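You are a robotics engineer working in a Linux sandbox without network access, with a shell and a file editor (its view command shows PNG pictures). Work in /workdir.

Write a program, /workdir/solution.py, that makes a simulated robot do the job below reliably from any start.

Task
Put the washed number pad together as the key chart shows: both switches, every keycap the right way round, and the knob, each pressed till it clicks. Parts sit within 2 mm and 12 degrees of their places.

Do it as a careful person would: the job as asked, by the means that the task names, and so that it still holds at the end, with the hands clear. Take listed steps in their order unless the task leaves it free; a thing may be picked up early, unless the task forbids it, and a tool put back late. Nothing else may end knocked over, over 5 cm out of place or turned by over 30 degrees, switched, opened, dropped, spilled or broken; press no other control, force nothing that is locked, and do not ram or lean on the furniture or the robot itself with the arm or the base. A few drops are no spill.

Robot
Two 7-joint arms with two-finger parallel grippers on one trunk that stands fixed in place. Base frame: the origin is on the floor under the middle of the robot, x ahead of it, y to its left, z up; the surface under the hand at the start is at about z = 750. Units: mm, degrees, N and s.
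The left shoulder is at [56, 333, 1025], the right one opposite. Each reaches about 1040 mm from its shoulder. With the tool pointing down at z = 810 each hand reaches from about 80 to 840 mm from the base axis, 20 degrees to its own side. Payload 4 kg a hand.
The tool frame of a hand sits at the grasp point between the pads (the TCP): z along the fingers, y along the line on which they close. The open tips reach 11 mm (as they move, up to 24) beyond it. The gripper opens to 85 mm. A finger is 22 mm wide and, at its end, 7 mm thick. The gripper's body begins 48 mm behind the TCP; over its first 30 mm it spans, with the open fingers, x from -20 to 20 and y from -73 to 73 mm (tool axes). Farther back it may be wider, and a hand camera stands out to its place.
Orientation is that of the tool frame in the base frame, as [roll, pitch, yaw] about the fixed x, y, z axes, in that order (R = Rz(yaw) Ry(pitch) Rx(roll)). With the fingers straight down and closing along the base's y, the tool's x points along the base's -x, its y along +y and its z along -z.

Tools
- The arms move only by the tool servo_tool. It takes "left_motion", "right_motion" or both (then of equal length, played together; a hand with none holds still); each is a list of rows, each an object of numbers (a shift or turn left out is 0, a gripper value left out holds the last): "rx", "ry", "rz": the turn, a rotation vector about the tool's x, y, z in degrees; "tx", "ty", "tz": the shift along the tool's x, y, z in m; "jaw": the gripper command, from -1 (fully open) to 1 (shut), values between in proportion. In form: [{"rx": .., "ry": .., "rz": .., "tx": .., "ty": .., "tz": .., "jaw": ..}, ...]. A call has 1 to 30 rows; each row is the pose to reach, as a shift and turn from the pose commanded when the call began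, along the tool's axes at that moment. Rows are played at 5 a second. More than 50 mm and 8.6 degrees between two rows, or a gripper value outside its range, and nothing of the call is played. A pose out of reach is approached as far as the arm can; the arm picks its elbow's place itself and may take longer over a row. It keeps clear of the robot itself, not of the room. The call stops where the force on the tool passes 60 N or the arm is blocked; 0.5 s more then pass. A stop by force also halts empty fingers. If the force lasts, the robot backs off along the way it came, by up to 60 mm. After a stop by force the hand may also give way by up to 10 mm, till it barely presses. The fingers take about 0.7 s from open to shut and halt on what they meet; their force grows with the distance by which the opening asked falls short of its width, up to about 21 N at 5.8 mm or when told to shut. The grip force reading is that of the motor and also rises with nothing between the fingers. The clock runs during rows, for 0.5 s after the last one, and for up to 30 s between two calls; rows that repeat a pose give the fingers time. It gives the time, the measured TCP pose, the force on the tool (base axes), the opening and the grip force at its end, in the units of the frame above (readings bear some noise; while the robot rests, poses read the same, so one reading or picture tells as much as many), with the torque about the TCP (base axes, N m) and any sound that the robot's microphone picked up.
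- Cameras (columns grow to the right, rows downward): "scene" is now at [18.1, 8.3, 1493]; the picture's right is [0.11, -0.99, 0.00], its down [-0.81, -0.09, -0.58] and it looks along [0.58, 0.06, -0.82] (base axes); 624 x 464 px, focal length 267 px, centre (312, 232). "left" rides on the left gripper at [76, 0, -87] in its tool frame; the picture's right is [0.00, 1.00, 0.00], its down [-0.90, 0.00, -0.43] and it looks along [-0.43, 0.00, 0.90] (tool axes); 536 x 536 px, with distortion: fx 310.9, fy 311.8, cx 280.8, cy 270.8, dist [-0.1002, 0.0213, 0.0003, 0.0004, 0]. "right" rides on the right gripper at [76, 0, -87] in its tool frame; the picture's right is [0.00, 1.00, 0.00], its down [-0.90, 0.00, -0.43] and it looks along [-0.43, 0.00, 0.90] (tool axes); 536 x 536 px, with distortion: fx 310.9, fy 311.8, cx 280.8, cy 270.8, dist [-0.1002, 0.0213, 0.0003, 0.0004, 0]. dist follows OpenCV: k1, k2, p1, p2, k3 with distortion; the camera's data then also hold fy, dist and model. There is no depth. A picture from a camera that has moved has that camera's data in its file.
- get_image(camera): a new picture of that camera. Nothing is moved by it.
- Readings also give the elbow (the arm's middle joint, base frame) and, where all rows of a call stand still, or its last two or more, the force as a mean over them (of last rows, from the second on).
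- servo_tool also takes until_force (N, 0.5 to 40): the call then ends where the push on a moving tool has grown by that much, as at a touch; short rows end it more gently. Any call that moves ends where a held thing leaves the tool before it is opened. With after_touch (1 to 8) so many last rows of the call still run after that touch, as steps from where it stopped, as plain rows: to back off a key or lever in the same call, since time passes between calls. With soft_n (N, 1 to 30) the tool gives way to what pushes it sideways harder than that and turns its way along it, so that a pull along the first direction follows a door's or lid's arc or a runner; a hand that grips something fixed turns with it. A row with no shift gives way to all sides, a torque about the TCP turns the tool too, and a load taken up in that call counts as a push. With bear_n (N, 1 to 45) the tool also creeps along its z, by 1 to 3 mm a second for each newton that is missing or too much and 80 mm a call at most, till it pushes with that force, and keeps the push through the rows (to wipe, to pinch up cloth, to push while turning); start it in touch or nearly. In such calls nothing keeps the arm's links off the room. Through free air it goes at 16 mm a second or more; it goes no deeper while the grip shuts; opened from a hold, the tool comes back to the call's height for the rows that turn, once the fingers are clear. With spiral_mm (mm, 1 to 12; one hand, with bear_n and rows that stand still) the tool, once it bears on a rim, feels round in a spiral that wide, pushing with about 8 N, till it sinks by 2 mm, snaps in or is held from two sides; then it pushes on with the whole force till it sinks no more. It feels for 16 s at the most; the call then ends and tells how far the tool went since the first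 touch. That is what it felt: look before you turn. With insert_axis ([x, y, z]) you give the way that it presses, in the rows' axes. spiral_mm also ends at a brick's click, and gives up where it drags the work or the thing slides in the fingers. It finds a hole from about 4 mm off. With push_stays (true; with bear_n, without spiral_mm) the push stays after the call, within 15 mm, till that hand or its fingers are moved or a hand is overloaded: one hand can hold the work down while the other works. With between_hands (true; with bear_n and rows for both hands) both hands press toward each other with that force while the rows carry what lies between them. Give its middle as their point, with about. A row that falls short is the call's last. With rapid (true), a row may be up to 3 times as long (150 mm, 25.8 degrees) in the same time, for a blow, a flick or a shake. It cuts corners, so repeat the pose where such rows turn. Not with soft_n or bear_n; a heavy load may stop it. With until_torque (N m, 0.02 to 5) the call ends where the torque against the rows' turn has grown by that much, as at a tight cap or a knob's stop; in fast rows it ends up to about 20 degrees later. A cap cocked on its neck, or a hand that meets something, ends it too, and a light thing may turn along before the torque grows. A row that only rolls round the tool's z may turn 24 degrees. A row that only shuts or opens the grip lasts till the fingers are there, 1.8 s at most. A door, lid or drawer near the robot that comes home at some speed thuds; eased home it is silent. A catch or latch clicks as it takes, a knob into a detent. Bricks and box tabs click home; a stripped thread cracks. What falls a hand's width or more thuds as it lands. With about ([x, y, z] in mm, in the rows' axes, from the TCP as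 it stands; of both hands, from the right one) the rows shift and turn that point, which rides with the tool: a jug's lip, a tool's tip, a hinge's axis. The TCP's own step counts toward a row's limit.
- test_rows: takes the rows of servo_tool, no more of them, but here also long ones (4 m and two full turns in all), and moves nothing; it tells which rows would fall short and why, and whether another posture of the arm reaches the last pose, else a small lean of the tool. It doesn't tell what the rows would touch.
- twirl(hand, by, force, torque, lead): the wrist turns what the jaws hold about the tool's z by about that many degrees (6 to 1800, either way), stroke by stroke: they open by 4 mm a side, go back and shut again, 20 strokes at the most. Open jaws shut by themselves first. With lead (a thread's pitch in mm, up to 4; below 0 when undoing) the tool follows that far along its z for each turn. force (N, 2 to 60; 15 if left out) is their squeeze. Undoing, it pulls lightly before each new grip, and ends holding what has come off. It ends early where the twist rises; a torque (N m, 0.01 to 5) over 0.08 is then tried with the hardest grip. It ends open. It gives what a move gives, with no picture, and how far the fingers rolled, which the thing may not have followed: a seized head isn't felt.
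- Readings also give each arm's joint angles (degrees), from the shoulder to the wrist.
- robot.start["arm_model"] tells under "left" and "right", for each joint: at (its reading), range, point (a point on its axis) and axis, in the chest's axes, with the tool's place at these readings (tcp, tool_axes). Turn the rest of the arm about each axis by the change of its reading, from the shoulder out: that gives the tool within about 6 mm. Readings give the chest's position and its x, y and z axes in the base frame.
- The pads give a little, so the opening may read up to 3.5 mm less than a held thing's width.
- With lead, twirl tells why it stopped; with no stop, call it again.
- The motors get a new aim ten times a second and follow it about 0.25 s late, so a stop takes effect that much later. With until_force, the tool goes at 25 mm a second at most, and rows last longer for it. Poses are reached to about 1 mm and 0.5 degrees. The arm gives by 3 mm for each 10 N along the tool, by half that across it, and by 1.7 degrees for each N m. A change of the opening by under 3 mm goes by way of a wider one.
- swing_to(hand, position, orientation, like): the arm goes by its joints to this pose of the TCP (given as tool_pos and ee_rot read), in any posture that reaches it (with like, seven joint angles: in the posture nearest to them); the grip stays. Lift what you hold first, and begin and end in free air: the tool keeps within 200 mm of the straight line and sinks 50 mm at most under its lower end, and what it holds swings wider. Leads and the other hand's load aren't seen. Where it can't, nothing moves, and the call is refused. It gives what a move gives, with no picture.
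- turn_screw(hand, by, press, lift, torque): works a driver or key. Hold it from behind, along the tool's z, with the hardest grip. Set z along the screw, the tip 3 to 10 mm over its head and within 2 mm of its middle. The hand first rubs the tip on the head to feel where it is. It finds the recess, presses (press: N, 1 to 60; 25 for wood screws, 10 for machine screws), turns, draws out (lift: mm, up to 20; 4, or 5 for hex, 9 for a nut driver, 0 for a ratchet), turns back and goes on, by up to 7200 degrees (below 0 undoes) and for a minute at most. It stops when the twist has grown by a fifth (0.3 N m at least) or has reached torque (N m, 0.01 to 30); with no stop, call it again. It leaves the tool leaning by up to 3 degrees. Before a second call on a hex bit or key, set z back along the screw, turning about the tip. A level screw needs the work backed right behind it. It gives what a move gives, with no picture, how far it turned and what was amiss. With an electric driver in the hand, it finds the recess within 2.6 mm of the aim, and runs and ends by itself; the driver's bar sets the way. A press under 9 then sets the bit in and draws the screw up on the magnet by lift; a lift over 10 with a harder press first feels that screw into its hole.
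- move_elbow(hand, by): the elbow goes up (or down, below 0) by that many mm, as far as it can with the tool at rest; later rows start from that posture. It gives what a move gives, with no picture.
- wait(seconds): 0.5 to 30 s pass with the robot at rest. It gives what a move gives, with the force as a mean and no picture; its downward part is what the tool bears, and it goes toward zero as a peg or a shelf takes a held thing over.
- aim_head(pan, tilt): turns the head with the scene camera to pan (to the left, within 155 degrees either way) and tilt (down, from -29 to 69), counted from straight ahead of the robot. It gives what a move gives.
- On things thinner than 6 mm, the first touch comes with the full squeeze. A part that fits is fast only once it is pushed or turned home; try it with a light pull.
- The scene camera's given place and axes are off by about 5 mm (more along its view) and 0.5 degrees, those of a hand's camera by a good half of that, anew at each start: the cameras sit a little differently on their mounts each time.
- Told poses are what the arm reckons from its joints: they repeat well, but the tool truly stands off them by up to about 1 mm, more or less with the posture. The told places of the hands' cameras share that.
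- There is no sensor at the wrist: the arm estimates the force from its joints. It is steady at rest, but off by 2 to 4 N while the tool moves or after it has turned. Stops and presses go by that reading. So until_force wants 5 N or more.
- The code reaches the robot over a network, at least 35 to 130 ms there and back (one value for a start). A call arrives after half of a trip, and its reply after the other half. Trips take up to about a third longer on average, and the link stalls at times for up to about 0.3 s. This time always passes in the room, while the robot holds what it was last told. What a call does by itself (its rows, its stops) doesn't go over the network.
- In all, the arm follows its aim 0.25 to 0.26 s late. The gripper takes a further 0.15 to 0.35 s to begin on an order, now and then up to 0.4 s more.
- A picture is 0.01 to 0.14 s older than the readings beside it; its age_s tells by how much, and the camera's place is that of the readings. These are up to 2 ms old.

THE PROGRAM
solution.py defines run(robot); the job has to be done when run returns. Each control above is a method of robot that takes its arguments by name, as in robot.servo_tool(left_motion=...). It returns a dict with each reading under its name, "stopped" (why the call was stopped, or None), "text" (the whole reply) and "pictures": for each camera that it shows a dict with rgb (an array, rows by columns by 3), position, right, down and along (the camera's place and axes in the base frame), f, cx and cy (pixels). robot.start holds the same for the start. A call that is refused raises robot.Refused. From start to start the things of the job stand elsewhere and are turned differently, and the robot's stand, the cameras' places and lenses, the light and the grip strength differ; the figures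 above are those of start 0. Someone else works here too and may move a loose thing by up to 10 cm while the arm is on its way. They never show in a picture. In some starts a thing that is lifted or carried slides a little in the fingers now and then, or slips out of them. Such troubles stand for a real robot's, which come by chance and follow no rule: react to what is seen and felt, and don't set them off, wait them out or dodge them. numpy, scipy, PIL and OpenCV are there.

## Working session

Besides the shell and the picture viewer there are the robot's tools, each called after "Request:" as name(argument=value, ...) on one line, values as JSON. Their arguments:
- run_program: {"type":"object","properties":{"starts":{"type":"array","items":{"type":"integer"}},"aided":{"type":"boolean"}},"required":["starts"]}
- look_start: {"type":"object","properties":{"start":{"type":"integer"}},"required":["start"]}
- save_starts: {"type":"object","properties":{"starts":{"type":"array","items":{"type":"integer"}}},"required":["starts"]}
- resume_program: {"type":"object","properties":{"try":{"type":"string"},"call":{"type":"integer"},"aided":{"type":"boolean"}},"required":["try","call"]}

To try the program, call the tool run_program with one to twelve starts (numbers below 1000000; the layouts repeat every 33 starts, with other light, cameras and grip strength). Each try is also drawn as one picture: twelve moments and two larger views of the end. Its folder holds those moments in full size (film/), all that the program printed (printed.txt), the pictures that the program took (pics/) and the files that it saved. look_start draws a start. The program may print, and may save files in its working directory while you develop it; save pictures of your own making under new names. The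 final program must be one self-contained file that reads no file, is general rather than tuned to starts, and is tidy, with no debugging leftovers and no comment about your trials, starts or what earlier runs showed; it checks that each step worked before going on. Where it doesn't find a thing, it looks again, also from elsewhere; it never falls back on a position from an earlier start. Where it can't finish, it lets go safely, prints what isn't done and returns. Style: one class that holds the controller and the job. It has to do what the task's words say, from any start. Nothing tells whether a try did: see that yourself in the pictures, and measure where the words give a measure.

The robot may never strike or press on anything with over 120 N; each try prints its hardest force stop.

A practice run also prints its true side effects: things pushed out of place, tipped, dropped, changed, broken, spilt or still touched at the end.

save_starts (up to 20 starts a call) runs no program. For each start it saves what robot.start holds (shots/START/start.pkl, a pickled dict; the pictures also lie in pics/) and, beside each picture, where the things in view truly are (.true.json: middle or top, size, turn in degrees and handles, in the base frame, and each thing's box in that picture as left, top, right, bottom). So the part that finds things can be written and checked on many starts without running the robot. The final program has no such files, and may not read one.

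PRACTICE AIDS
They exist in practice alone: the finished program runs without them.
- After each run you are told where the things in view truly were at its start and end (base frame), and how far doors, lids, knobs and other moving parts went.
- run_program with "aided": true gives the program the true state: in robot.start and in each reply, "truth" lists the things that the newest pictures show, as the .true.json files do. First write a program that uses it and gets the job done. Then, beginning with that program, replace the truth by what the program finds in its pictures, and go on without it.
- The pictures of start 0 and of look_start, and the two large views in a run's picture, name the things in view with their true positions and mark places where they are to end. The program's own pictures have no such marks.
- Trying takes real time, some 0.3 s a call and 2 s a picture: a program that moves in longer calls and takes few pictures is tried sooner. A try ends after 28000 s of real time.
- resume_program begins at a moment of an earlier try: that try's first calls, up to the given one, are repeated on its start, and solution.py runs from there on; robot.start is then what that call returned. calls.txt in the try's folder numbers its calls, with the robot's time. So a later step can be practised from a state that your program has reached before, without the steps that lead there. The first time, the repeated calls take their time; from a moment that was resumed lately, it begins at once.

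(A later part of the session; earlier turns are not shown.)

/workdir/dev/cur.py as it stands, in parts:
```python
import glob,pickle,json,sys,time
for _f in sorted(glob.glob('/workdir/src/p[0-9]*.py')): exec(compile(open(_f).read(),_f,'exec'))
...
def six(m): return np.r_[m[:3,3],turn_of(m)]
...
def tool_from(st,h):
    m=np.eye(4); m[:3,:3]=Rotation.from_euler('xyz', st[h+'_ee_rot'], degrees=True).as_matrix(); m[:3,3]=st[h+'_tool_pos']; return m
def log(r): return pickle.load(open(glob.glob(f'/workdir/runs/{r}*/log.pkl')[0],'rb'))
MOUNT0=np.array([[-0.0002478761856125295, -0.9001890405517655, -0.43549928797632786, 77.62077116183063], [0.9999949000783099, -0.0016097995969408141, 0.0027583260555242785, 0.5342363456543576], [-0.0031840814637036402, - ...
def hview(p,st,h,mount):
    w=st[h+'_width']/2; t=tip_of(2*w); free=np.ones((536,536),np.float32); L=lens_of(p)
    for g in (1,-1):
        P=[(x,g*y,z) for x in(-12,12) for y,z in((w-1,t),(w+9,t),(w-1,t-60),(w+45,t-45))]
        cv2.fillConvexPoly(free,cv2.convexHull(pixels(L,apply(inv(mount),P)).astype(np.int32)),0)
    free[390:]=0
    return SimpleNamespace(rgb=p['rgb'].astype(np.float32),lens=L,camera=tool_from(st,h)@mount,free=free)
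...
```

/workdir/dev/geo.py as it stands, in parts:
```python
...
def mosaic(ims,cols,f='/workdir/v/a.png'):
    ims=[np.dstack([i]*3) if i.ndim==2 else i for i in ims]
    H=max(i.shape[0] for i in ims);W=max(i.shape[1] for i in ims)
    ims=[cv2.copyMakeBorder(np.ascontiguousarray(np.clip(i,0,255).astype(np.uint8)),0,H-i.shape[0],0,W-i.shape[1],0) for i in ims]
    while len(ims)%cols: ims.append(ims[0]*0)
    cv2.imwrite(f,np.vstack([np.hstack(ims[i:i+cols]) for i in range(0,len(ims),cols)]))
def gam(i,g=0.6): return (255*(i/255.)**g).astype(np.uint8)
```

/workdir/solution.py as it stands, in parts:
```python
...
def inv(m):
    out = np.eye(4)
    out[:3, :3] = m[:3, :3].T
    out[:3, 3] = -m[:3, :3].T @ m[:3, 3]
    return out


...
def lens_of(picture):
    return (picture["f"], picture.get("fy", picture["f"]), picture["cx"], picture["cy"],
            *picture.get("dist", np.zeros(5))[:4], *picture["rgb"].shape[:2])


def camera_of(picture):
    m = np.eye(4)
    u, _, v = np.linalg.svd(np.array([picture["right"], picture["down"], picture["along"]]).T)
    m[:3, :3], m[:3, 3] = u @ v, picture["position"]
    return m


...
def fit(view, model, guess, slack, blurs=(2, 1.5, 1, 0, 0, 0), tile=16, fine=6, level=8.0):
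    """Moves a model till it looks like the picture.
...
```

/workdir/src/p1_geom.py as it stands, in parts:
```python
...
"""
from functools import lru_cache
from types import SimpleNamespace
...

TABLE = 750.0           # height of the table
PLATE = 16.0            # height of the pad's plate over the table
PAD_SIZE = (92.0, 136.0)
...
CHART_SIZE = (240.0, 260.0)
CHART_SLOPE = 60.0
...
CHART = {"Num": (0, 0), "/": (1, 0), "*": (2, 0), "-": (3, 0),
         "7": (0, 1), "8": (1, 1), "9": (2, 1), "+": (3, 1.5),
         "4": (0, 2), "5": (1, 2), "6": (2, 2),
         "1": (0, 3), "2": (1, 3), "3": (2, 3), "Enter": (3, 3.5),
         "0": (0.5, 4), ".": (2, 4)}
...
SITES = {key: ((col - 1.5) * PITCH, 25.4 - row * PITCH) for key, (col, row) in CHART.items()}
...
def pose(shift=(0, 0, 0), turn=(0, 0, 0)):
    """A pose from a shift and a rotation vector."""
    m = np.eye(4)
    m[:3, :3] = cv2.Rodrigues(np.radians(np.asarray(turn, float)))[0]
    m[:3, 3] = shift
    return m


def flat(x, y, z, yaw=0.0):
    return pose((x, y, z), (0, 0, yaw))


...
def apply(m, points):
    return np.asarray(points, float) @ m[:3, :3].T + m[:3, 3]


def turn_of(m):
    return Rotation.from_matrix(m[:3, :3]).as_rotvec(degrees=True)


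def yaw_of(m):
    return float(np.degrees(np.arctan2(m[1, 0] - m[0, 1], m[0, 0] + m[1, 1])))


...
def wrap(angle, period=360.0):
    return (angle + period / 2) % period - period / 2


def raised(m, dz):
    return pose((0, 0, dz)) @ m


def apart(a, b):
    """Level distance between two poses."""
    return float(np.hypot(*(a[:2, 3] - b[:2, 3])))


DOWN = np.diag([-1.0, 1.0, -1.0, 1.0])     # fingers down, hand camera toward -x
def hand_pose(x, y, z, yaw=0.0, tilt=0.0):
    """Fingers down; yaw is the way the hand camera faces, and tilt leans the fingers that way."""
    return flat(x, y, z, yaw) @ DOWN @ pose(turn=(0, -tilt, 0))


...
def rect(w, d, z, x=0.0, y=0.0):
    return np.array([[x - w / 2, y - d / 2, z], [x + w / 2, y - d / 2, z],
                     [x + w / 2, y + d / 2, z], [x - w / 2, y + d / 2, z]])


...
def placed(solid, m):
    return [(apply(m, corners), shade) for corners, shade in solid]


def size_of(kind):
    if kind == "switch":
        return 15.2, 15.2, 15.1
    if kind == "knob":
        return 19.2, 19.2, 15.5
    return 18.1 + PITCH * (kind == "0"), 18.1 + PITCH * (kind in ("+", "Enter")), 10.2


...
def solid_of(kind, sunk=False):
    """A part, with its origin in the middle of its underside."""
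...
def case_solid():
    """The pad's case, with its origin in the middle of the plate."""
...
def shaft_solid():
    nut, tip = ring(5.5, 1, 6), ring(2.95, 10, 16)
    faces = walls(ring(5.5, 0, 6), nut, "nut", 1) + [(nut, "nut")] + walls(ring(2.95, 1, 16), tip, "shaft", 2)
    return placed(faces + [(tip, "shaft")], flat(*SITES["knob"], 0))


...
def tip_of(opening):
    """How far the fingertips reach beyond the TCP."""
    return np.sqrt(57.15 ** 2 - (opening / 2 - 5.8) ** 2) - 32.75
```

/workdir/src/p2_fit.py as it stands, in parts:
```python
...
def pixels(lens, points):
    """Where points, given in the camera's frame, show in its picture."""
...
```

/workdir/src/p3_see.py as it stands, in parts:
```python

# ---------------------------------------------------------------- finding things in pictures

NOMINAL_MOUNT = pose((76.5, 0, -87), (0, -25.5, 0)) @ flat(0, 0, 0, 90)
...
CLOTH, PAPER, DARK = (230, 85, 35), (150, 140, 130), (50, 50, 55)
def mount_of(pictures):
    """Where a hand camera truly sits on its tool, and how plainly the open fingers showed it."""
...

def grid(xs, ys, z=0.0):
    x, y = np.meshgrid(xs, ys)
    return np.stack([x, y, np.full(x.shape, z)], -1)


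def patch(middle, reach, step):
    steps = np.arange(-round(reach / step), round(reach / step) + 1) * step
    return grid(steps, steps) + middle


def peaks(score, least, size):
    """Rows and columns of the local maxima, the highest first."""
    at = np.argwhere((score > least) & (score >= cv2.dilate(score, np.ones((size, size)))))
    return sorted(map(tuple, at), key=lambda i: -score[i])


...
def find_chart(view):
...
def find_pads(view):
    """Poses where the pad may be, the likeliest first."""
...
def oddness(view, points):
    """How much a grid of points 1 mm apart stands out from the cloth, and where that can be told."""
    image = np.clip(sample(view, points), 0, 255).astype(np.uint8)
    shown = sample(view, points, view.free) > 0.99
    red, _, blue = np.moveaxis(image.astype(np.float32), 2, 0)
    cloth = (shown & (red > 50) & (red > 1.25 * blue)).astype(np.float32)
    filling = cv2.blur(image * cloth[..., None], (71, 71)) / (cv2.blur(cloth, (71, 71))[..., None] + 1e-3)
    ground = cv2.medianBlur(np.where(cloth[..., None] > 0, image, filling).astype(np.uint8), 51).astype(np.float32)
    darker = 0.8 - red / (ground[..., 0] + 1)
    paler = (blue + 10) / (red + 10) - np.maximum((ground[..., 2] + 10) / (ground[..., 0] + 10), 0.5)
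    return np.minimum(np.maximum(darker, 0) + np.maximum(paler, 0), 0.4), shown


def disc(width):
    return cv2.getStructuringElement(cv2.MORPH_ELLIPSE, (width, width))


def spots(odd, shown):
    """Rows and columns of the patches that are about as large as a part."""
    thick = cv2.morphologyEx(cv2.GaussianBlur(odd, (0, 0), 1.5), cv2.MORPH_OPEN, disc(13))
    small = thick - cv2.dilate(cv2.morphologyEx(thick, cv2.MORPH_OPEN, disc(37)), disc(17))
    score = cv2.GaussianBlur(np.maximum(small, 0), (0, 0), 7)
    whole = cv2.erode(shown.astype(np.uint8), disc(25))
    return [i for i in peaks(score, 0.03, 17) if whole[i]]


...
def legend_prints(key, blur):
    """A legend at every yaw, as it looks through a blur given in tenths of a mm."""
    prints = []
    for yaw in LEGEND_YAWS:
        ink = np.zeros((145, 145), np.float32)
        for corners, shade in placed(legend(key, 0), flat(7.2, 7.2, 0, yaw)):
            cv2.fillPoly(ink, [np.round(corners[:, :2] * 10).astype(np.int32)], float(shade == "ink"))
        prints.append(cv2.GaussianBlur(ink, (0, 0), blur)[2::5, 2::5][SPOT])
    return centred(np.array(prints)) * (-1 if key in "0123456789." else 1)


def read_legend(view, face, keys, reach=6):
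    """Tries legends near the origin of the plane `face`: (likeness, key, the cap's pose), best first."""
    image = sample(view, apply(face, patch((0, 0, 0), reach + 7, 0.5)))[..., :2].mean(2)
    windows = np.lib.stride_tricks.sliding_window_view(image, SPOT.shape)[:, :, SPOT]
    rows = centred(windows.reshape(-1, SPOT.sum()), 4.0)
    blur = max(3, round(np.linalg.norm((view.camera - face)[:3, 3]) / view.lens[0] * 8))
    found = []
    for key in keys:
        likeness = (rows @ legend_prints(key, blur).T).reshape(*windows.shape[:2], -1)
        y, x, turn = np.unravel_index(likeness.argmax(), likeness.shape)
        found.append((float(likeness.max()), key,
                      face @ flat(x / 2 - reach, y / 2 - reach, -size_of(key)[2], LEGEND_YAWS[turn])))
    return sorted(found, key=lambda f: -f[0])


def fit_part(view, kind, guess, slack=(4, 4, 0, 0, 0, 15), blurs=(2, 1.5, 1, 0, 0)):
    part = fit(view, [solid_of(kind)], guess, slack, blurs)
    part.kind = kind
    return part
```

View /workdir/v/a.png

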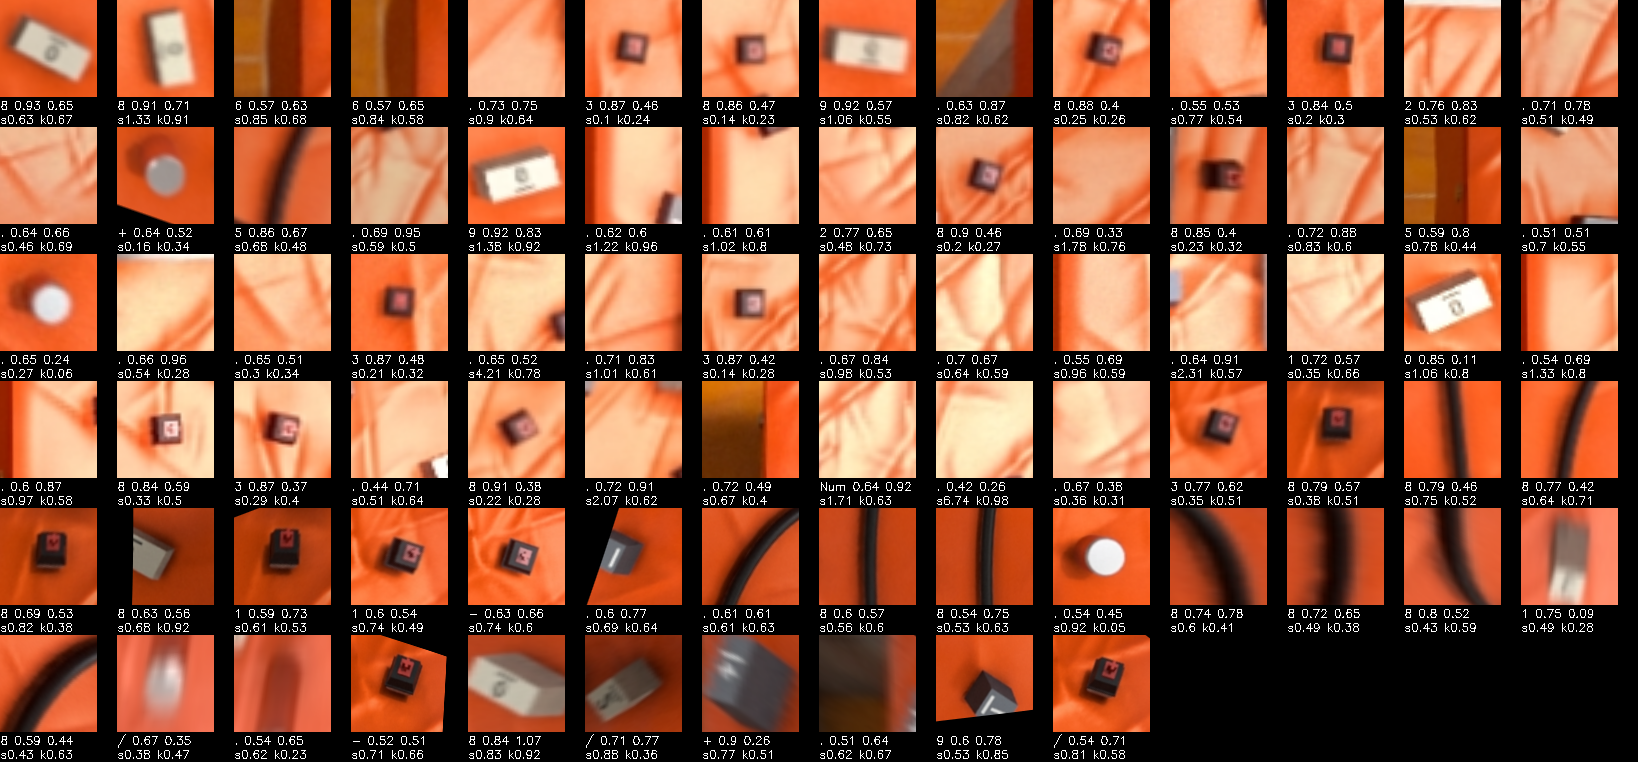

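```bash
cd /workdir/dev && cat > t16.py <<'EOF'
from cur import *
ims=[]
for l in [log('010')[0]]+log('004')[:14]+log('006')[:20]:
    if l['cam']!='left': continue
    v=hview(l['pic'],l['st'],'left',MOUNT0)
    for c,y in(((536.3,-85.3),-88),((642,-42),-72)):
        P=flat(*c,750.3,y); q=apply(inv(v.camera),P[:3,3]); u=pixels(v.lens,q)
        if np.linalg.norm(q)>240 or u.min()<40 or u[0]>490 or u[1]>330 or apart(v.camera,P)>130: continue
        f=fit_part(v,'switch',P); g=fit_part(v,'switch',P@flat(0,0,0,90)); print(six(inv(P)@f.pose),round(f.misfit,2),round(g.misfit,2))
        ims.append(np.vstack([cv2.resize(gam(np.clip(x,0,255),.7)[::-1,::-1,::-1],(256,256),interpolation=cv2.INTER_CUBIC) for x in f.dbg[:2]]))
mosaic(ims[:7],7)
EOF
python3 t16.py
```

```text
[ 0.26  0.1  -0.    0.   -0.   -0.1 ] 0.09 0.16
[-0.19  0.4  -0.    0.   -0.    1.38] 0.22 0.25
[0.01 0.44 0.   0.   0.   0.41] 0.2 0.31
[-0.39  0.37  0.    0.   -0.    0.52] 0.13 0.18
[ 0.02  0.51  0.    0.   -0.    0.06] 0.29 0.37
[ 0.13  0.63  0.   -0.   -0.    0.52] 0.17 0.2
```

View /workdir/v/a.png

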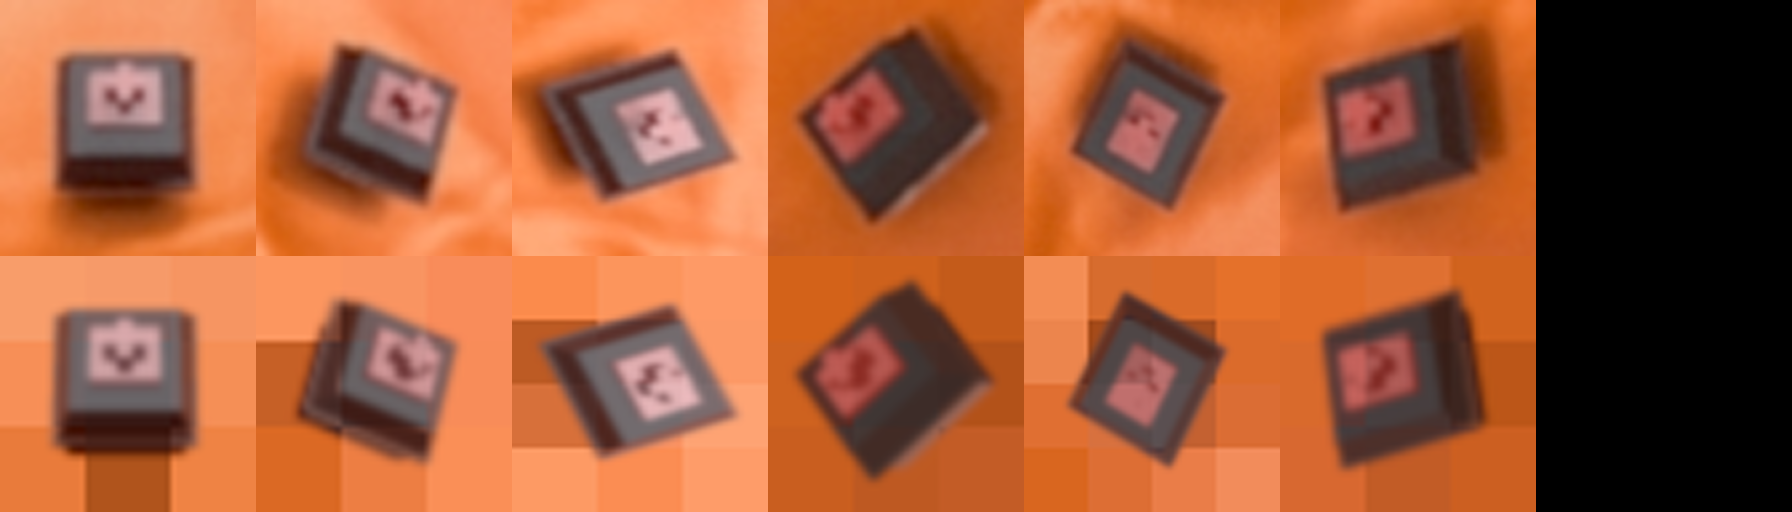

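```bash
cd /workdir && python3 - <<'EOF'
s=open('src/p3_see.py').read()
a=s.index("    cloth = (shown"); b=s.index("    ground = cv2.medianBlur")
s=s[:a]+'''    cloth = (shown & (red > 50) & (red > np.where(red > 240, 1.2, 1.6) * blue)).astype(np.float32)
    filling = cv2.blur(image * cloth[..., None], (71, 71)) + 1e-3 * np.array(CLOTH)
    filling /= cv2.blur(cloth, (71, 71))[..., None] + 1e-3
'''+s[b:]
s=s.replace('''    thick = cv2.morphologyEx(cv2.GaussianBlur(odd, (0, 0), 1.5), cv2.MORPH_OPEN, disc(13))
''','''    filled = cv2.morphologyEx(cv2.GaussianBlur(odd, (0, 0), 1), cv2.MORPH_CLOSE, disc(9))
    thick = cv2.morphologyEx(filled, cv2.MORPH_OPEN, disc(11))
''').replace("peaks(score, 0.03, 17)","peaks(score, 0.05, 17)")
s=s.replace("reach=6):","reach=8):")
s=s.replace('''def grid(xs''','''def view_of(picture, tool=None, mount=None, opening=0.0):
    """A picture with its camera's true place, and with the hand's own fingers masked."""
    lens, free = lens_of(picture), np.ones(picture["rgb"].shape[:2], np.float32)
    if tool is not None:
        w, tip = opening / 2, tip_of(opening)
        finger = [(x, w + y, tip + z) for x in (-12, 12) for y, z in ((-1, 0), (9, 0), (-1, -60), (48, -42))]
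        body = [(x, y, -52) for x in (-20, 20) for y in (0, 75)]
        for points in (finger, body):
            for side in (1, -1):
                at = pixels(lens, apply(inv(mount), np.array(points) * (1, side, 1)))
                cv2.fillConvexPoly(free, cv2.convexHull(np.vstack([at, at + (0, 300)]).astype(np.int32)), 0)
    camera = camera_of(picture) if tool is None else tool @ mount
    return SimpleNamespace(rgb=picture["rgb"].astype(np.float32), lens=lens, camera=camera, free=free)


def grid(xs''')
s+='''

def upright_part(view, x, y):
    """The part that stands upright on the table near this place, or None."""
    caps = []
    for likeness, key, guess in read_legend(view, flat(x, y, TABLE + size_of("1")[2]), CHART)[:6]:
        if likeness > 0.7 and (not caps or likeness > caps[0].likeness - 0.1):
            caps.append(fit_part(view, key, guess))
            caps[-1].likeness = likeness
    cap = min(caps, key=lambda c: c.misfit - c.likeness, default=None)
    if cap and cap.misfit < 0.3:
        return cap
    blurs = (4, 3, 3, 2, 2, 1, 1, 0)
    switch = min((fit_part(view, "switch", flat(x, y, TABLE, yaw), blurs=blurs) for yaw in (0, 30, 60)),
                 key=lambda s: s.misfit)
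    switch = min((fit_part(view, "switch", switch.pose @ flat(0, 0, 0, yaw)) for yaw in (0, 90)),
                 key=lambda s: s.misfit)
    red = {shade: colour[0] - colour[2] / 2 for shade, colour in switch.colours.items()}
    if switch.misfit < 0.55 and red["roof"] < 0.6 * min(red["ground"], red["slider"]):
        return switch
    knob = fit_part(view, "knob", flat(x, y, TABLE), (4, 4, 0, 0, 0, 0), blurs)
    if knob.misfit < 0.25 and knob.colours["top"][2] > 0.8 * knob.colours["top"][0] and not cap:
        return knob
    return cap if cap and cap.misfit < 0.5 and cap.likeness > 0.85 else None
'''
open('src/p3_see.py','w').write(s)
s=open('src/p1_geom.py').read()
s=s.replace("TABLE = 750.0 ","TABLE = 750.3 ").replace("PLATE = 16.0 ","PLATE = 15.8 ")
open('src/p1_geom.py','w').write(s)
EOF
cat > src/p4_arm.py <<'EOF'


# ---------------------------------------------------------------- what an arm can do

HANDS = {"left": 1, "right": -1}
SHOULDER = np.array([60.0, 330.0, 1025.0])
UPPER_ARM, FOREARM, WRIST = 421.0, 314.0, 309.5
FINGERTIP = 24.3        # how far nearly shut fingers reach beyond the TCP
TILTS = (0, 8, -8, 15, -15, 22, -22, 30, -30)
# The hand above its fingers as balls: x, y, z in the tool's frame, and radius.
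HAND_BALLS = np.array([(0, 40, -58, 24), (0, -40, -58, 24), (0, 0, -100, 40), (80, 0, -100, 20), (-45, 0, -115, 18),
                       (56, 30, -152, 20), (56, -30, -152, 20), (0, 0, -150, 42), (0, 0, -200, 45),
                       (0, 0, -255, 50), (0, 0, -310, 62)], float)


def posture(hand, tool):
    """With the elbow up: the wrist's roll from its stop, and the margin left to the arm's limits."""
    span = apply(tool, (0, 0, -WRIST)) - SHOULDER * (1, HANDS[hand], 1)
    length = np.linalg.norm(span)
    out = span / length
    up = np.array([0, 0, 1]) - out[2] * out
    along = np.clip((FOREARM ** 2 - UPPER_ARM ** 2 + length ** 2) / (2 * length * FOREARM), -1, 1)
    to_elbow = (np.sqrt(1 - along ** 2) * up / np.linalg.norm(up) - along * out) @ tool[:3, :3]
    roll = np.degrees(np.arctan2(HANDS[hand] * to_elbow[1], to_elbow[0])) % 360
    bend = np.degrees(np.arccos(-to_elbow[2]))
    return roll, min(718 - length, length - 280, roll - 10, 335 - roll, bend - 18, 112 - bend)


def between(hand, start, goal, shares):
    """Tool poses on the straight way, turning the way that the wrist allows."""
    def parts(tool):
        upright = tool @ DOWN
        yaw = yaw_of(upright)
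        return np.r_[tool[:3, 3], turn_of(upright @ flat(0, 0, 0, -yaw)), yaw]

    a, b = parts(start), parts(goal)
    rolled = HANDS[hand] * (posture(hand, goal)[0] - posture(hand, start)[0])
    b[6] = a[6] + rolled + wrap(b[6] - a[6] - rolled)
    return [pose(p[:3], p[3:6]) @ flat(0, 0, 0, p[6]) @ DOWN for p in a + np.outer(shares, b - a)]


def fingers_at(place, yaw, tilt, inset):
    """The tool's pose with its lowest fingertip corner level with `place`.

    Leaning fingers are moved by up to `inset`, so that this corner comes nearer to the place.
    """
    shift = np.clip(tilt / 12, -1, 1) * inset
    rise = (11 - abs(shift)) * abs(np.sin(np.radians(tilt)))
    return hand_pose(*(place + (0, 0, rise)), yaw, tilt) @ pose((-shift, 0, -FINGERTIP))


def lowest_tip(tool):
    return apply(tool, rect(22, 0, FINGERTIP))[:, 2].min()


def gap_to(points, place, size):
    """Level distances from points to a rectangle."""
    beyond = abs(apply(inv(place), points)[..., :2]) - np.array(size[:2]) / 2
    return np.linalg.norm(np.maximum(beyond, 0), axis=-1) + np.minimum(beyond.max(-1), 0)
EOF
cat > src/p5_job.py <<'EOF'


# ---------------------------------------------------------------- the job

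# Each step puts a kind of part on a site; the stages follow the chart's order.
STAGES = ([("switch", "Num"), ("switch", "Enter")], [(key, key) for key in CHART], [("knob", "knob")])
CARRY = TABLE + PLATE + 22      # a carried part's underside stays this high
CLOSE = 240.0                   # from nearer than this, legends are read for certain


def habit_of(kind):
    """How high a part is gripped, how high over the plate it is let go and sits, and how hard it is pressed."""
    grip, release, seat, force = {"switch": (7, -2, -5, 32), "knob": (4, 4, 0, 22)}.get(kind, (4, None, 6, 16))
    return SimpleNamespace(grip=grip, release=release, seat=seat, force=force)


def middle_of(part):
    return apply(part.pose, (0, 0, size_of(part.kind)[2] / 2))


class Setback(Exception):
    """A step did not work out and has to be begun anew."""


class NumberPadJob:
    """Holds the controller and all that is known about the table, and does the job."""

    def __init__(self, robot):
        self.robot = robot
        self.state = dict(robot.start)
        self.mounts = dict.fromkeys(HANDS, NOMINAL_MOUNT)
        self.hand = "left"          # the hand at work; the other one is parked
        self.clicked = False
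        self.pad = self.chart = self.work_area = None
        self.loose = []             # the parts that lie about; their kind is None where it isn't known
        self.bare = set()           # places where the cloth was seen to be bare
        self.done = []

    # ------------------------------------------------------------ moving

    def tool(self):
        turn = Rotation.from_euler("xyz", self.state[self.hand + "_ee_rot"], degrees=True)
        return pose(self.state[self.hand + "_tool_pos"], turn.as_rotvec(degrees=True))

    def opening(self):
        return self.state[self.hand + "_width"]

    def servo(self, rows, **options):
        self.state.update(self.robot.servo_tool(**{self.hand + "_motion": rows}, **options))
        for line in self.state["text"].splitlines():
            if line.startswith("heard") and ("snap" in line or "pop" in line):
                self.clicked = line.rfind("snap") > line.rfind("pop")

    def follow(self, poses, opening=None, **options):
        """Leads the tool through these poses; tells whether it went on to the end."""
        while poses:
            back, rows = inv(self.tool()), []
            for step in (back @ p for p in poses[:20]):
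                values = np.r_[step[:3, 3] / 1000, turn_of(step)].tolist()
                rows.append(dict(zip(("tx", "ty", "tz", "rx", "ry", "rz"), values)))
            if opening is not None:
                rows[0]["jaw"] = 1 - opening / 42.5
            self.servo(rows, **options)
            if self.state["stopped"]:
                return False
            poses = poses[20:]
            poses = poses and self.line(self.tool(), poses[0], 48)[:-1] + poses
        return True

    def line(self, start, goal, step):
        way = between(self.hand, start, goal, np.linspace(0, 1, 9))
        turn = max(np.linalg.norm(turn_of(inv(a) @ b)) for a, b in zip(way, way[1:]))
        n = int(max(np.linalg.norm((goal - start)[:3, 3]) / step, turn)) + 1
        return between(self.hand, start, goal, np.linspace(0, 1, n + 1)[1:])

    def move(self, goal, step=20, opening=None, **options):
        return self.follow(self.line(self.tool(), goal, step), opening, **options)

    def jaw(self, opening):
        self.servo([{"jaw": 1 - opening / 42.5}])

    def margin(self, hand, tool):
        """Above zero where the arm reaches this pose and keeps clear of the table and the chart."""
        balls, radii = apply(tool, HAND_BALLS[:, :3]), HAND_BALLS[:, 3]
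        margin = min(posture(hand, tool)[1], (balls[:, 2] - radii).min() - TABLE - 34)
        if self.chart is None:
            return margin
        x, y, z = apply(inv(self.chart), np.vstack([balls, tool[:3, 3]])).T
        cos, sin = np.cos(np.radians(CHART_SLOPE)), np.sin(np.radians(CHART_SLOPE))
        before = np.max([z * cos - y * sin, y - CHART_SIZE[1] * cos, z - CHART_SIZE[1] * sin], 0)
        gaps = np.hypot(np.maximum(before, 0), np.maximum(abs(x) - CHART_SIZE[0] / 2, 0))
        return min(margin, (gaps - np.r_[radii, 18]).min() - 10)

    def travel(self, goal, step=45, opening=None):
        """Takes the raised hand to a pose, round or over the chart where it stands in the way."""
        start = self.tool()
        thirds = between(self.hand, start, goal, (0.15, 0.85))
        least = min(0, self.margin(self.hand, start) - 2)
        for detour in ((0, 0, 0), (-60, 0, 0), (-60, 60, 0), (-140, 0, 0), (-140, 60, 60), (-240, 0, 0), (-80, 0, 240)):
            stops = [start] + [pose(detour) @ p for p in thirds if any(detour)] + [goal]
            poses = [p for a, b in zip(stops, stops[1:]) for p in self.line(a, b, step)]
            if min(self.margin(self.hand, p) for p in poses) > least:
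                return self.follow(poses + [goal], opening)
        raise Setback("no free way for the arm")

    def rise(self, height=CARRY + 8):
        """Lifts the fingertips to this height, if they are lower."""
        lacking = height - lowest_tip(self.tool())
        return lacking < 1 or self.move(raised(self.tool(), lacking))

    def park(self):
        self.rise()
        side = HANDS[self.hand]
        self.travel(hand_pose(330, 520 * side, 1060, 130 * side))

    def use(self, hand):
        if hand != self.hand:
            self.park()
            self.hand = hand

    # ------------------------------------------------------------ looking

    def picture(self, camera):
        return self.robot.get_image(camera=camera)["pictures"][camera]

    def view(self):
        return view_of(self.picture(self.hand), self.tool(), self.mounts[self.hand], self.opening())

    def aim(self, target, distance, hands=HANDS, facing=None, opening=None):
        """Brings a hand camera over a point; tells whether that could be done."""
        options = []
        for hand, yaw, tilt in product(hands, range(0, 360, 30), (-40, -25, -10, 5, 20)):
            tool = hand_pose(*target, yaw, tilt) @ pose((0.15 * distance - 76, 0, 87 - distance))
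            cost = abs(tilt + 10) + 30 * (hand != self.hand)
            cost += abs(wrap(yaw - (yaw_of(self.tool() @ DOWN) if facing is None else facing))) / 8
            if self.margin(hand, tool) > 0:
                options.append((cost, hand, tool))
        if not options:
            return False
        _, hand, tool = min(options, key=lambda o: o[0])
        self.use(hand)
        self.rise()
        return self.travel(tool, opening=opening)

    def overview(self):
        """Finds the chart and gives the likely places of the pad, from the head's camera."""
        for self.hand in HANDS:
            self.park()
        for pan, tilt in ((-8, 52), (-25, 46), (12, 58)):
            self.robot.aim_head(pan=pan, tilt=tilt)
            view = view_of(self.picture("scene"))
            chart, pads = find_chart(view), find_pads(view)
            if chart is not None and pads:
                self.chart = chart
                return pads
        raise Setback("the pad or the chart is not in sight")

    def pad_model(self):
        model = [case_solid(), shaft_solid()]
        if ("knob", "knob") in self.done:
            model[1] = placed(solid_of("knob"), flat(*SITES["knob"], habit_of("knob").seat))
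        for key in CHART:
            if ("switch", key) in self.done or ("switch", key) not in STAGES[0]:
                model.append(placed(solid_of("switch", True), flat(*SITES[key], habit_of("switch").seat)))
            if (key, key) in self.done:
                cap = placed(solid_of(key), flat(*SITES[key], habit_of(key).seat))
                tint = "cream" if key in "0123456789." else "blue" if key == "Enter" else "grey"
                model[-1] = model[-1] + [(corners, tint + shade) for corners, shade in cap]
        return model

    def fit_pad(self, view, guess, held=None, blurs=(2, 2, 1, 0, 0)):
        """Updates the pad's pose from a picture; tells whether the pad showed near the guess."""
        model = self.pad_model()
        if held:
            model.append([(corners, "skip") for corners, _ in placed(solid_of(held.kind), inv(guess) @ held.pose)])
        for _ in range(4):
            found = fit(view, model, guess, (4, 4, 1, 0, 0, 3), blurs, tile=24, fine=3, level=3 + len(self.done) / 2)
            moved, guess = np.abs(apply(inv(guess) @ found.pose, rect(60, 90, 0)) - rect(60, 90, 0)).max(), found.pose
            if moved < 0.7:
                break
        NOTE('pad', six(guess), found.misfit, found.shown)
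        if found.misfit > 0.42 or found.shown < 0.2 or abs(guess[2, 3] - TABLE - PLATE) > 4:
            return False
        self.pad = guess
        return True

    def spot_pad(self, view):
        guesses = (guess @ flat(0, 0, 0, yaw) for guess in find_pads(view) for yaw in (0, 180))
        return any(self.fit_pad(view, guess, blurs=(6, 5, 4, 3, 2, 1, 0)) for guess in guesses)

    def find_pad(self):
        if self.aim(self.pad[:3, 3], 340, [self.hand]) and self.spot_pad(self.view()):
            return
        if not any(self.aim(guess[:3, 3], 340) and self.spot_pad(self.view()) for guess in self.overview()):
            raise Setback("the pad is not in sight")

    def get_bearings(self):
        """Looks the table over with both hands, and learns from their fingers where their cameras sit."""
        self.pad, views = self.overview()[0], []
        for hand, side in HANDS.items():
            shots = []
            for x, y in ((-90, 250), (90, 230), (60, 30), (-90, 60)):
                if self.aim(self.pad[:3, 3] + (x, y * side, -PLATE), 320, [hand], 180, 85):
                    shots.append((self.picture(hand), self.tool()))
            self.mounts[hand], plainness = mount_of([picture for picture, _ in shots] + [self.robot.start["pictures"][hand]])
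            NOTE('mount', hand, self.mounts[hand][:3, 3], plainness, len(shots))
            if plainness < 0.1:
                raise Setback("a hand camera does not show its fingers")
            views += [view_of(picture, tool, self.mounts[hand], 85) for picture, tool in shots]
        views.sort(key=lambda view: apart(view.camera, self.pad))
        if not any(self.spot_pad(view) for view in views[:3]):
            self.find_pad()
        for view in views:
            self.take_in(view)
        places = [part.pose[:2, 3] for part in self.loose if part.kind] + [*apply(self.pad, rect(200, 200, 0))[:, :2]]
        self.work_area = cv2.convexHull(np.float32(places))
        NOTE('loose', [(p.kind, *p.pose[:2, 3].round().tolist(), round(yaw_of(p.pose))) for p in self.loose])

    def take_in(self, view, anew=None):
        """Brings the list of loose parts up to date with a picture; the part `anew` is measured in any case."""
        eye = view.camera[:3, 3]
        points = patch((*np.round(eye[:2], -1), TABLE + 7), round(1.15 * (eye[2] - TABLE), -1), 1)
        odd, shown = oddness(view, points)
        bare = cv2.erode((shown & (cv2.blur(odd, (5, 5)) < 0.12)).astype(np.uint8), disc(57), borderValue=0)
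        self.bare |= set(map(tuple, points[::10, ::10, :2][bare[::10, ::10] > 0]))
        gone = cv2.erode((shown & (odd < 0.08)).astype(np.uint8), disc(9), borderValue=0)
        for part in list(self.loose):
            col, row = np.clip(middle_of(part) - points[0, 0], 0, len(points) - 1)[:2].astype(int)
            if part is anew or gone[row, col]:
                self.forget(part)
        for point in (points[i] for i in spots(odd, shown)):
            distance = np.linalg.norm(point - eye) ** 2 / (eye[2] - point[2])
            sight = point + np.outer((0, 12, 25), eye - point) / (eye[2] - point[2])
            if gap_to(sight, self.pad, PAD_SIZE).min() < 3 or np.hypot(*(point - eye)[:2]) > 1.1 * (eye[2] - TABLE):
                continue
            if gap_to(point, self.chart @ flat(0, 150, 0), (CHART_SIZE[0], 300)) < 8:
                continue
            known = [part for part in self.loose if np.hypot(*(middle_of(part) - point)[:2]) < 14]
            if any(part.distance < 1.1 * distance and part.kind for part in known):
                continue
            part = upright_part(view, *point[:2])
            if part or not known or distance < CLOSE:
                part = part or SimpleNamespace(kind=None, pose=flat(*point[:2], TABLE))
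                part.distance = distance
                self.forget(*known)
                self.loose.append(part)

    def forget(self, *parts):
        self.loose = [part for part in self.loose if not any(part is other for other in parts)]

    def search(self, kinds, round_):
        """Looks for parts that are missing: closely at what is doubtful, then over the whole table again."""
        def found():
            return any(part.kind in kinds for part in self.loose)

        def due(kind):
            return sum(step[0] == kind and step not in self.done for stage in STAGES for step in stage)

        places = [(x, y) for y in (400, 240, 80, -80, -240, -400) for x in (-150, 0, 150)]
        for place in [None] + places:
            if place and self.aim(self.pad[:3, 3] + (*place, -PLATE), 280, facing=90 * round_, opening=85):
                self.take_in(self.view())
            for part in list(self.loose):
                doubtful = sum(other.kind == part.kind for other in self.loose) > due(part.kind)
                near = cv2.pointPolygonTest(self.work_area, part.pose[:2, 3].tolist(), True) > -110
                if not found() and doubtful and near and part.distance > CLOSE and any(part is p for p in self.loose):
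                    if self.aim(part.pose[:3, 3], 185, opening=60):
                        self.take_in(self.view(), part)
            if found():
                return
        raise Setback("not found")

    # ------------------------------------------------------------ planning

    def site(self, site, height=0.0):
        return self.pad @ flat(*SITES[site], height)

    def crowding(self, part, tool, opening):
        """By how much the open fingers come too near to other things."""
        fingers = apply(tool, grid((-11, 0, 11), np.outer((-1, 1), opening / 2 + np.array([0, 8])).ravel(), FINGERTIP))
        gaps = [gap_to(fingers, other.pose, size_of(other.kind)).min() for other in self.loose if other is not part]
        return max(0, 4 - min(gaps + [gap_to(fingers, self.pad, PAD_SIZE).min() - 8]))

    def grips(self, part, site):
        """The ways to pick up an upright part, the best first; `direct` ones also reach its site."""
        place, habit, found = part.pose, habit_of(part.kind), []
        if part.kind == "switch":
            place = flat(*place[:3, 3], yaw_of(self.pad) + wrap(yaw_of(inv(self.pad) @ place), 180))
        if part.kind == "knob":
            place = flat(*place[:3, 3], yaw_of(self.pad))
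        for hand, side, tilt in product(HANDS, range(0, 360, 30 if part.kind == "knob" else 90), TILTS):
            height = habit.grip - min(abs(tilt) / 10, 2)
            tool = fingers_at(place[:3, 3] + (0, 0, height), yaw_of(place) + side, tilt, 5)
            margin = min(self.margin(hand, raised(tool, dz)) for dz in (0, 45))
            if margin > 0:
                held = inv(tool) @ place
                at_site = min(self.margin(hand, self.site(site, z) @ inv(held)) for z in (0, 25))
                width = size_of(part.kind)[side % 180 == 0]
                cost = abs(tilt) + 12 * self.crowding(part, tool, width + 9) + 6 * (hand != self.hand) + width / 5
                cost += 30 / (margin + 3) + (30 / (at_site + 3) if at_site > 0 else 60)
                found.append(SimpleNamespace(hand=hand, tool=tool, held=held, width=width, direct=at_site > 0, cost=cost))
        return sorted(found, key=lambda grip: grip.cost)

    # ------------------------------------------------------------ handling parts

    def approach(self, part, site):
        """Brings the hand over a part and measures it from there, till place and plan agree."""
        for _ in range(4):
            grips = self.grips(part, site)
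            if not grips:
                raise Setback("out of reach")
            self.use(grips[0].hand)
            self.rise()
            self.travel(raised(grips[0].tool, 45), opening=grips[0].width + 14)
            self.take_in(self.view(), part)
            seen = [other for other in self.loose if other.kind == part.kind]
            if not seen:
                break
            before, part = part, min(seen, key=lambda other: apart(other.pose, part.pose))
            if apart(before.pose, part.pose) < 12 and part.distance < CLOSE + 60:
                for grip in self.grips(part, site):
                    alike = np.linalg.norm(turn_of(inv(self.tool()) @ grip.tool)) < 25 and grip.hand == self.hand
                    if alike and grip.cost < grips[0].cost + 15:
                        return part, grip
        raise Setback("not where it was seen")

    def settle(self, goal):
        """Comes down on a pose in steps, each of which takes up the error left by the one before."""
        for height in (7, 3, 0):
            if not self.move(raised(goal, height)):
                raise Setback("the hand was stopped")

    def pick(self, part, grip):
        """Grips and lifts a part; gives its pose in the tool's frame."""
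        self.move(raised(grip.tool, 16), opening=grip.width + 9)
        self.settle(grip.tool)
        if self.tool()[2, 3] > grip.tool[2, 3] + 2:
            raise Setback("something is under the fingers")
        self.jaw(0)
        NOTE('shut', six(inv(grip.tool) @ self.tool()), self.opening())
        if not -3.5 < self.opening() - grip.width < 1:
            raise Setback("not gripped")
        held = grip.held.copy()
        held[[0, 2], 3] = (inv(self.tool()) @ grip.tool @ grip.held)[[0, 2], 3]
        self.forget(part)
        return held

    def carry(self, kind, held, goal):
        """Takes the held part to a pose over the table or the pad."""
        width, tool = self.opening(), self.tool()
        lift = max(CARRY - (tool @ held)[2, 3], 0)
        arrived = (lift < 3 or self.move(raised(tool, lift), 15)) and self.travel(goal @ inv(held), 30)
        if self.opening() < 0.4 * width or not arrived:
            place = (self.tool() @ held)[:2, 3]
            self.loose.append(SimpleNamespace(kind=None, pose=flat(*place, TABLE), distance=np.inf))
            raise Setback("lost on the way")

    def in_hand(self, view, kind, held):
        """Measures the held part: its pose, or None where it has slid in the fingers."""
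        guess = self.tool() @ held
        part = fit(view, [solid_of(kind)], guess, (1.5, 1.5, 0, 0, 0, 0), tile=8)
        across = abs(held[1, :3]) * 8
        tipped = fit(view, [solid_of(kind)], part.pose, (1.5, 1.5, 0, *across), (1.5, 1, 1, 0, 0), tile=8)
        likeness, key, read = read_legend(view, guess @ flat(0, 0, size_of(kind)[2]), CHART, 3)[0]
        NOTE('held', kind, six(inv(guess) @ part.pose)[:2], part.misfit, six(inv(guess) @ tipped.pose), tipped.misfit, likeness, key, six(inv(guess) @ read)[[0, 1, 5]], self.opening())
        if apart(part.pose, guess) > 1.5 or kind in CHART and (key != kind or apart(read, guess) > 1.6):
            return None
        return part.pose

    def set_down(self, kind, held, site):
        """Puts the held part on a bare place of the table, from where it can be taken to its site."""
        now = self.tool() @ held
        places = np.array([(*p, TABLE) for p in self.bare if cv2.pointPolygonTest(self.work_area, p, True) > 0])
        room = np.min([gap_to(places, self.pad, PAD_SIZE) - 10]
                      + [gap_to(places, part.pose, size_of(part.kind)) for part in self.loose], 0)
        cost = np.linalg.norm(places - now[:3, 3], axis=1) + np.linalg.norm(places - self.pad[:3, 3], axis=1)
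        for place in places[np.argsort(cost + 40 * np.maximum(42 - room, 0))][::3]:
            for yaw in (0, 90, -90, 180):
                goal = flat(*place, yaw_of(self.pad) + yaw)
                if min(self.margin(self.hand, raised(goal, dz) @ inv(held)) for dz in (0, 45)) < 3:
                    continue
                part = SimpleNamespace(kind=kind, pose=goal, distance=np.inf)
                if any(grip.direct and grip.cost < 60 for grip in self.grips(part, site)):
                    self.carry(kind, held, raised(goal, CARRY - TABLE))
                    self.move(raised(goal, 12) @ inv(held))
                    self.move(goal @ inv(held), 3, until_force=7)
                    self.jaw(self.opening() + 10)
                    self.loose.append(part)
                    return
        raise Setback("no bare place on the table")

    def deliver(self, kind, held, site):
        """Takes the held part to its site and lets it go there; tells whether it did."""
        habit, width = habit_of(kind), self.opening()
        for _ in range(3):
            over = self.site(site, CARRY - TABLE - PLATE)
            if self.margin(self.hand, over @ inv(held)) < -3:
                return False
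            self.carry(kind, held, over)
            view = self.view()
            seen = self.in_hand(view, kind, held)
            if seen is None or abs(self.opening() - width) > 0.6:
                return False
            if not self.fit_pad(view, self.pad, SimpleNamespace(kind=kind, pose=seen)):
                self.find_pad()
            elif apart(self.site(site), over) < 8:
                break
        else:
            return False
        held = inv(self.tool()) @ seen
        goal = self.site(site) @ inv(held)
        release = habit.release or self.pad[2, 3] + habit.seat + size_of(kind)[2] + 1.1 - lowest_tip(goal)
        goal = raised(goal, release)
        if habit.release:
            self.settle(raised(goal, 3 if kind == "switch" else 7))
            self.move(goal, 2)
            NOTE('in', six(inv(self.site(site)) @ self.tool() @ held))
            if self.tool()[2, 3] > goal[2, 3] + 1.3:
                self.servo([{}] * 3, bear_n=8, spiral_mm=3)
        else:
            self.settle(goal)
        NOTE('release', six(inv(self.site(site)) @ self.tool() @ held), self.opening())
        self.jaw(self.opening() + (3.5 if kind == "switch" else 6))
        return True

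    def sits(self, view, key):
        """Whether a keycap lies level and the right way round on its switch."""
        face = self.site(key, habit_of(key).seat + size_of(key)[2] + 0.7)
        likeness, read, place = read_legend(view, face, CHART, 4)[0]
        NOTE('sits', key, likeness, read, six(inv(face) @ place)[[0, 1, 5]])
        return read == key and likeness > 0.7 and apart(place, face) < 2 and abs(yaw_of(inv(face) @ place)) < 12

    def press(self, kind, site):
        """Presses on a part with the shut fingers till it clicks."""
        habit, tool = habit_of(kind), self.tool()
        tilt = np.degrees(np.arcsin(-tool[2, 0]))
        top = fingers_at(self.site(site, habit.seat + size_of(kind)[2])[:3, 3], yaw_of(tool @ DOWN), round(tilt / 4) * 4, 8)
        self.rise(lowest_tip(top) + 9)
        self.jaw(0)
        for force in (habit.force, habit.force + 8):
            if not self.clicked:
                self.move(raised(top, 8))
                self.move(raised(top, 5))
                self.move(raised(top, -force), 3, until_force=force)
                NOTE('pressed', six(inv(top) @ self.tool()), self.clicked)
                self.move(raised(top, 14))
        if not self.clicked:
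            raise Setback("no click")

    def mount_part(self, part, site):
        """One go at a step: it ends with the part seated, or put down where it is easier to take."""
        part, grip = self.approach(part, site)
        NOTE('grip', part.kind, grip.hand, six(grip.tool @ DOWN), grip.direct, grip.cost, part.misfit)
        held = self.pick(part, grip)
        if not (grip.direct and self.deliver(part.kind, held, site)):
            self.set_down(part.kind, held, site)
            return
        if part.kind in CHART and not self.sits(self.view(), part.kind):
            raise Setback("it fell beside its switch")
        self.press(part.kind, site)
        self.done.append((part.kind, site))

    def let_go(self):
        """Opens the fingers and lifts them clear."""
        if self.opening() < 60:
            self.jaw(self.opening() + 10)
        self.rise()

    def do_stage(self, steps):
        tries = dict.fromkeys(steps, 0)
        searches = 0
        while todo := [step for step in steps if step not in self.done and tries[step] < 8]:
            options = [(min([grip.cost for grip in self.grips(part, site)] + [500]), part, (kind, site))
                       for kind, site in todo for part in self.loose if part.kind == kind]
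            try:
                if options:
                    _, part, step = min(options, key=lambda o: o[0])
                    tries[step] += 1
                    self.clicked = False
                    self.mount_part(part, step[1])
                elif searches < 2:
                    searches += 1
                    self.search({kind for kind, _ in todo}, searches)
                    searches -= 1
                else:
                    return
            except Setback as setback:
                NOTE('SETBACK', setback)
                self.let_go()

    def run(self):
        try:
            self.get_bearings()
            for steps in STAGES:
                self.do_stage(steps)
        except Setback as setback:
            print("Stopped:", setback)
        self.let_go()
        self.park()
        missing = [step for steps in STAGES for step in steps if step not in self.done]
        print("Not done:", missing)


def run(robot):
    NumberPadJob(robot).run()
EOF
sed -i 's/^from functools import lru_cache/from functools import lru_cache\nfrom itertools import product/' src/p1_geom.py
cat > dev/wrap.py <<'EOF'


import pickle, traceback
def six(m): return np.r_[m[:3,3],turn_of(m)]
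_LOG=[]; _N=[0]; _JOB=[None]
def NOTE(*a):
    open('say.txt','a').write(f'{_N[0]} p{len(_LOG)-1} '+' '.join(str(np.round(x,2).tolist()) if isinstance(x,(np.ndarray,float)) else str(x) for x in a)+'\n')
class Spy:
    def __init__(s,r): s.r=r; s.start=r.start; s.Refused=r.Refused; s.st=dict(r.start)
    def __getattr__(s,n):
        def f(**k):
            _N[0]+=1; o=getattr(s.r,n)(**k); j=_JOB[0]
            if n=='get_image':
                c=k['camera']; p=dict(o['pictures'][c])
                _LOG.append(dict(pic=p,cam=c,tag=str(_N[0]),truth=o.get('truth'),st={a:b for a,b in s.st.items() if a not in('pictures','arm_model')},mount=j.mounts.get(c),pad=j.pad,chart=j.chart,done=list(j.done)))
            else:
                s.st.update(o); h=j.hand
                x=[l[:150] for l in o['text'].split('\n') if not l.startswith(('left_','right_','chest','head','time_s','left joints','right joints'))]
                x=[l for l in x if 'by as much as was asked' not in l]
                open('moves.txt','a').write(f"{_N[0]} {o['time_s']} {h} {o[h+'_tool_pos']} {o[h+'_ee_rot']} F{o[h+'_wrist_force']} w{o[h+'_width']} {o[h+'_joint angles']}\n")
                if x or np.linalg.norm(o[h+'_wrist_force'])>9: NOTE('   >',*x,o[h+'_wrist_force'])
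            return o
        return f
def run(robot):
    job=_JOB[0]=NumberPadJob(Spy(robot))
    try: (EXPERIMENT(job) if 'EXPERIMENT' in globals() else job.run())
    except Exception: NOTE(traceback.format_exc()); print(traceback.format_exc()[-600:])
    pickle.dump(_LOG,open('log.pkl','wb'))
EOF
cat > build.sh <<'EOF'
#!/bin/bash
cd /workdir; cat src/p[0-9]*.py dev/wrap.py $1 > solution.py; python3 -m pyflakes solution.py 2>/dev/null | grep -v redefinition; python3 -c "import solution"
EOF
chmod +x build.sh; ./build.sh; sed -i 's/^import glob,pickle,json,sys,time/import glob,pickle,json,sys,time\nNOTE=print/' dev/cur.py; python3 --version
```

```text
Python 3.13.15
```

Request:
run_program(starts=[0], aided=true)

```text
start 0: the program did not end by itself; ended at 22772 s after 27669 calls; force stops 1, the hardest at 60 N; side effects: none; picture: runs/011_start0/film.png
truly, at the start (base frame, mm): number pad middle [585.0, 46.0, 763.0], turned -87.0 degrees; loose key switch middle [642.0, -42.0, 758.0], turned -72.0 degrees; loose key switch middle [536.0, -85.0, 758.0], turned -88.0 degrees; lock keycap middle [629.0, 229.0, 755.0], turned 150.0 degrees; divide keycap middle [647.0, 169.0, 755.0], turned -57.0 degrees; times keycap middle [436.0, -23.0, 755.0], turned 116.0 degrees; minus keycap middle [596.0, 181.0, 755.0], turned -80.0 degrees; seven keycap middle [420.0, 134.0, 755.0], turned -76.0 degrees; eight keycap middle [496.0, 291.0, 755.0], turned 84.0 degrees; nine keycap middle [486.0, -40.0, 755.0], turned -171.0 degrees; plus keycap middle [430.0, -165.0, 755.0], turned 18.0 degrees; four keycap middle [420.0, 195.0, 755.0], turned -82.0 degrees; five keycap middle [587.0, -58.0, 755.0], turned -79.0 degrees; six keycap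 middle [458.0, 168.0, 755.0], turned -165.0 degrees; one keycap middle [425.0, -71.0, 755.0], turned 49.0 degrees; two keycap middle [498.0, 167.0, 755.0], turned 53.0 degrees
truly, at the end (base frame, mm): number pad middle [585.0, 46.0, 763.0], turned -87.0 degrees; lock keycap middle [629.0, 229.0, 755.0], turned 150.0 degrees; minus keycap middle [596.0, 181.0, 755.0], turned -80.0 degrees; eight keycap middle [496.0, 291.0, 755.0], turned 84.0 degrees; plus keycap middle [430.0, -165.0, 755.0], turned 18.0 degrees; six keycap middle [573.0, 35.0, 778.0], turned -87.0 degrees; three keycap middle [567.0, 253.0, 755.0], turned -165.0 degrees; enter keycap middle [545.0, 15.0, 778.0], turned -88.0 degrees; zero keycap middle [534.0, 62.0, 778.0], turned -88.0 degrees; point keycap middle [463.0, 333.0, 755.0], turned -69.0 degrees; volume knob middle [519.0, 342.0, 758.0], turned 151.0 degrees; hair dryer cord middle [776.0, 258.0, 756.0]
```

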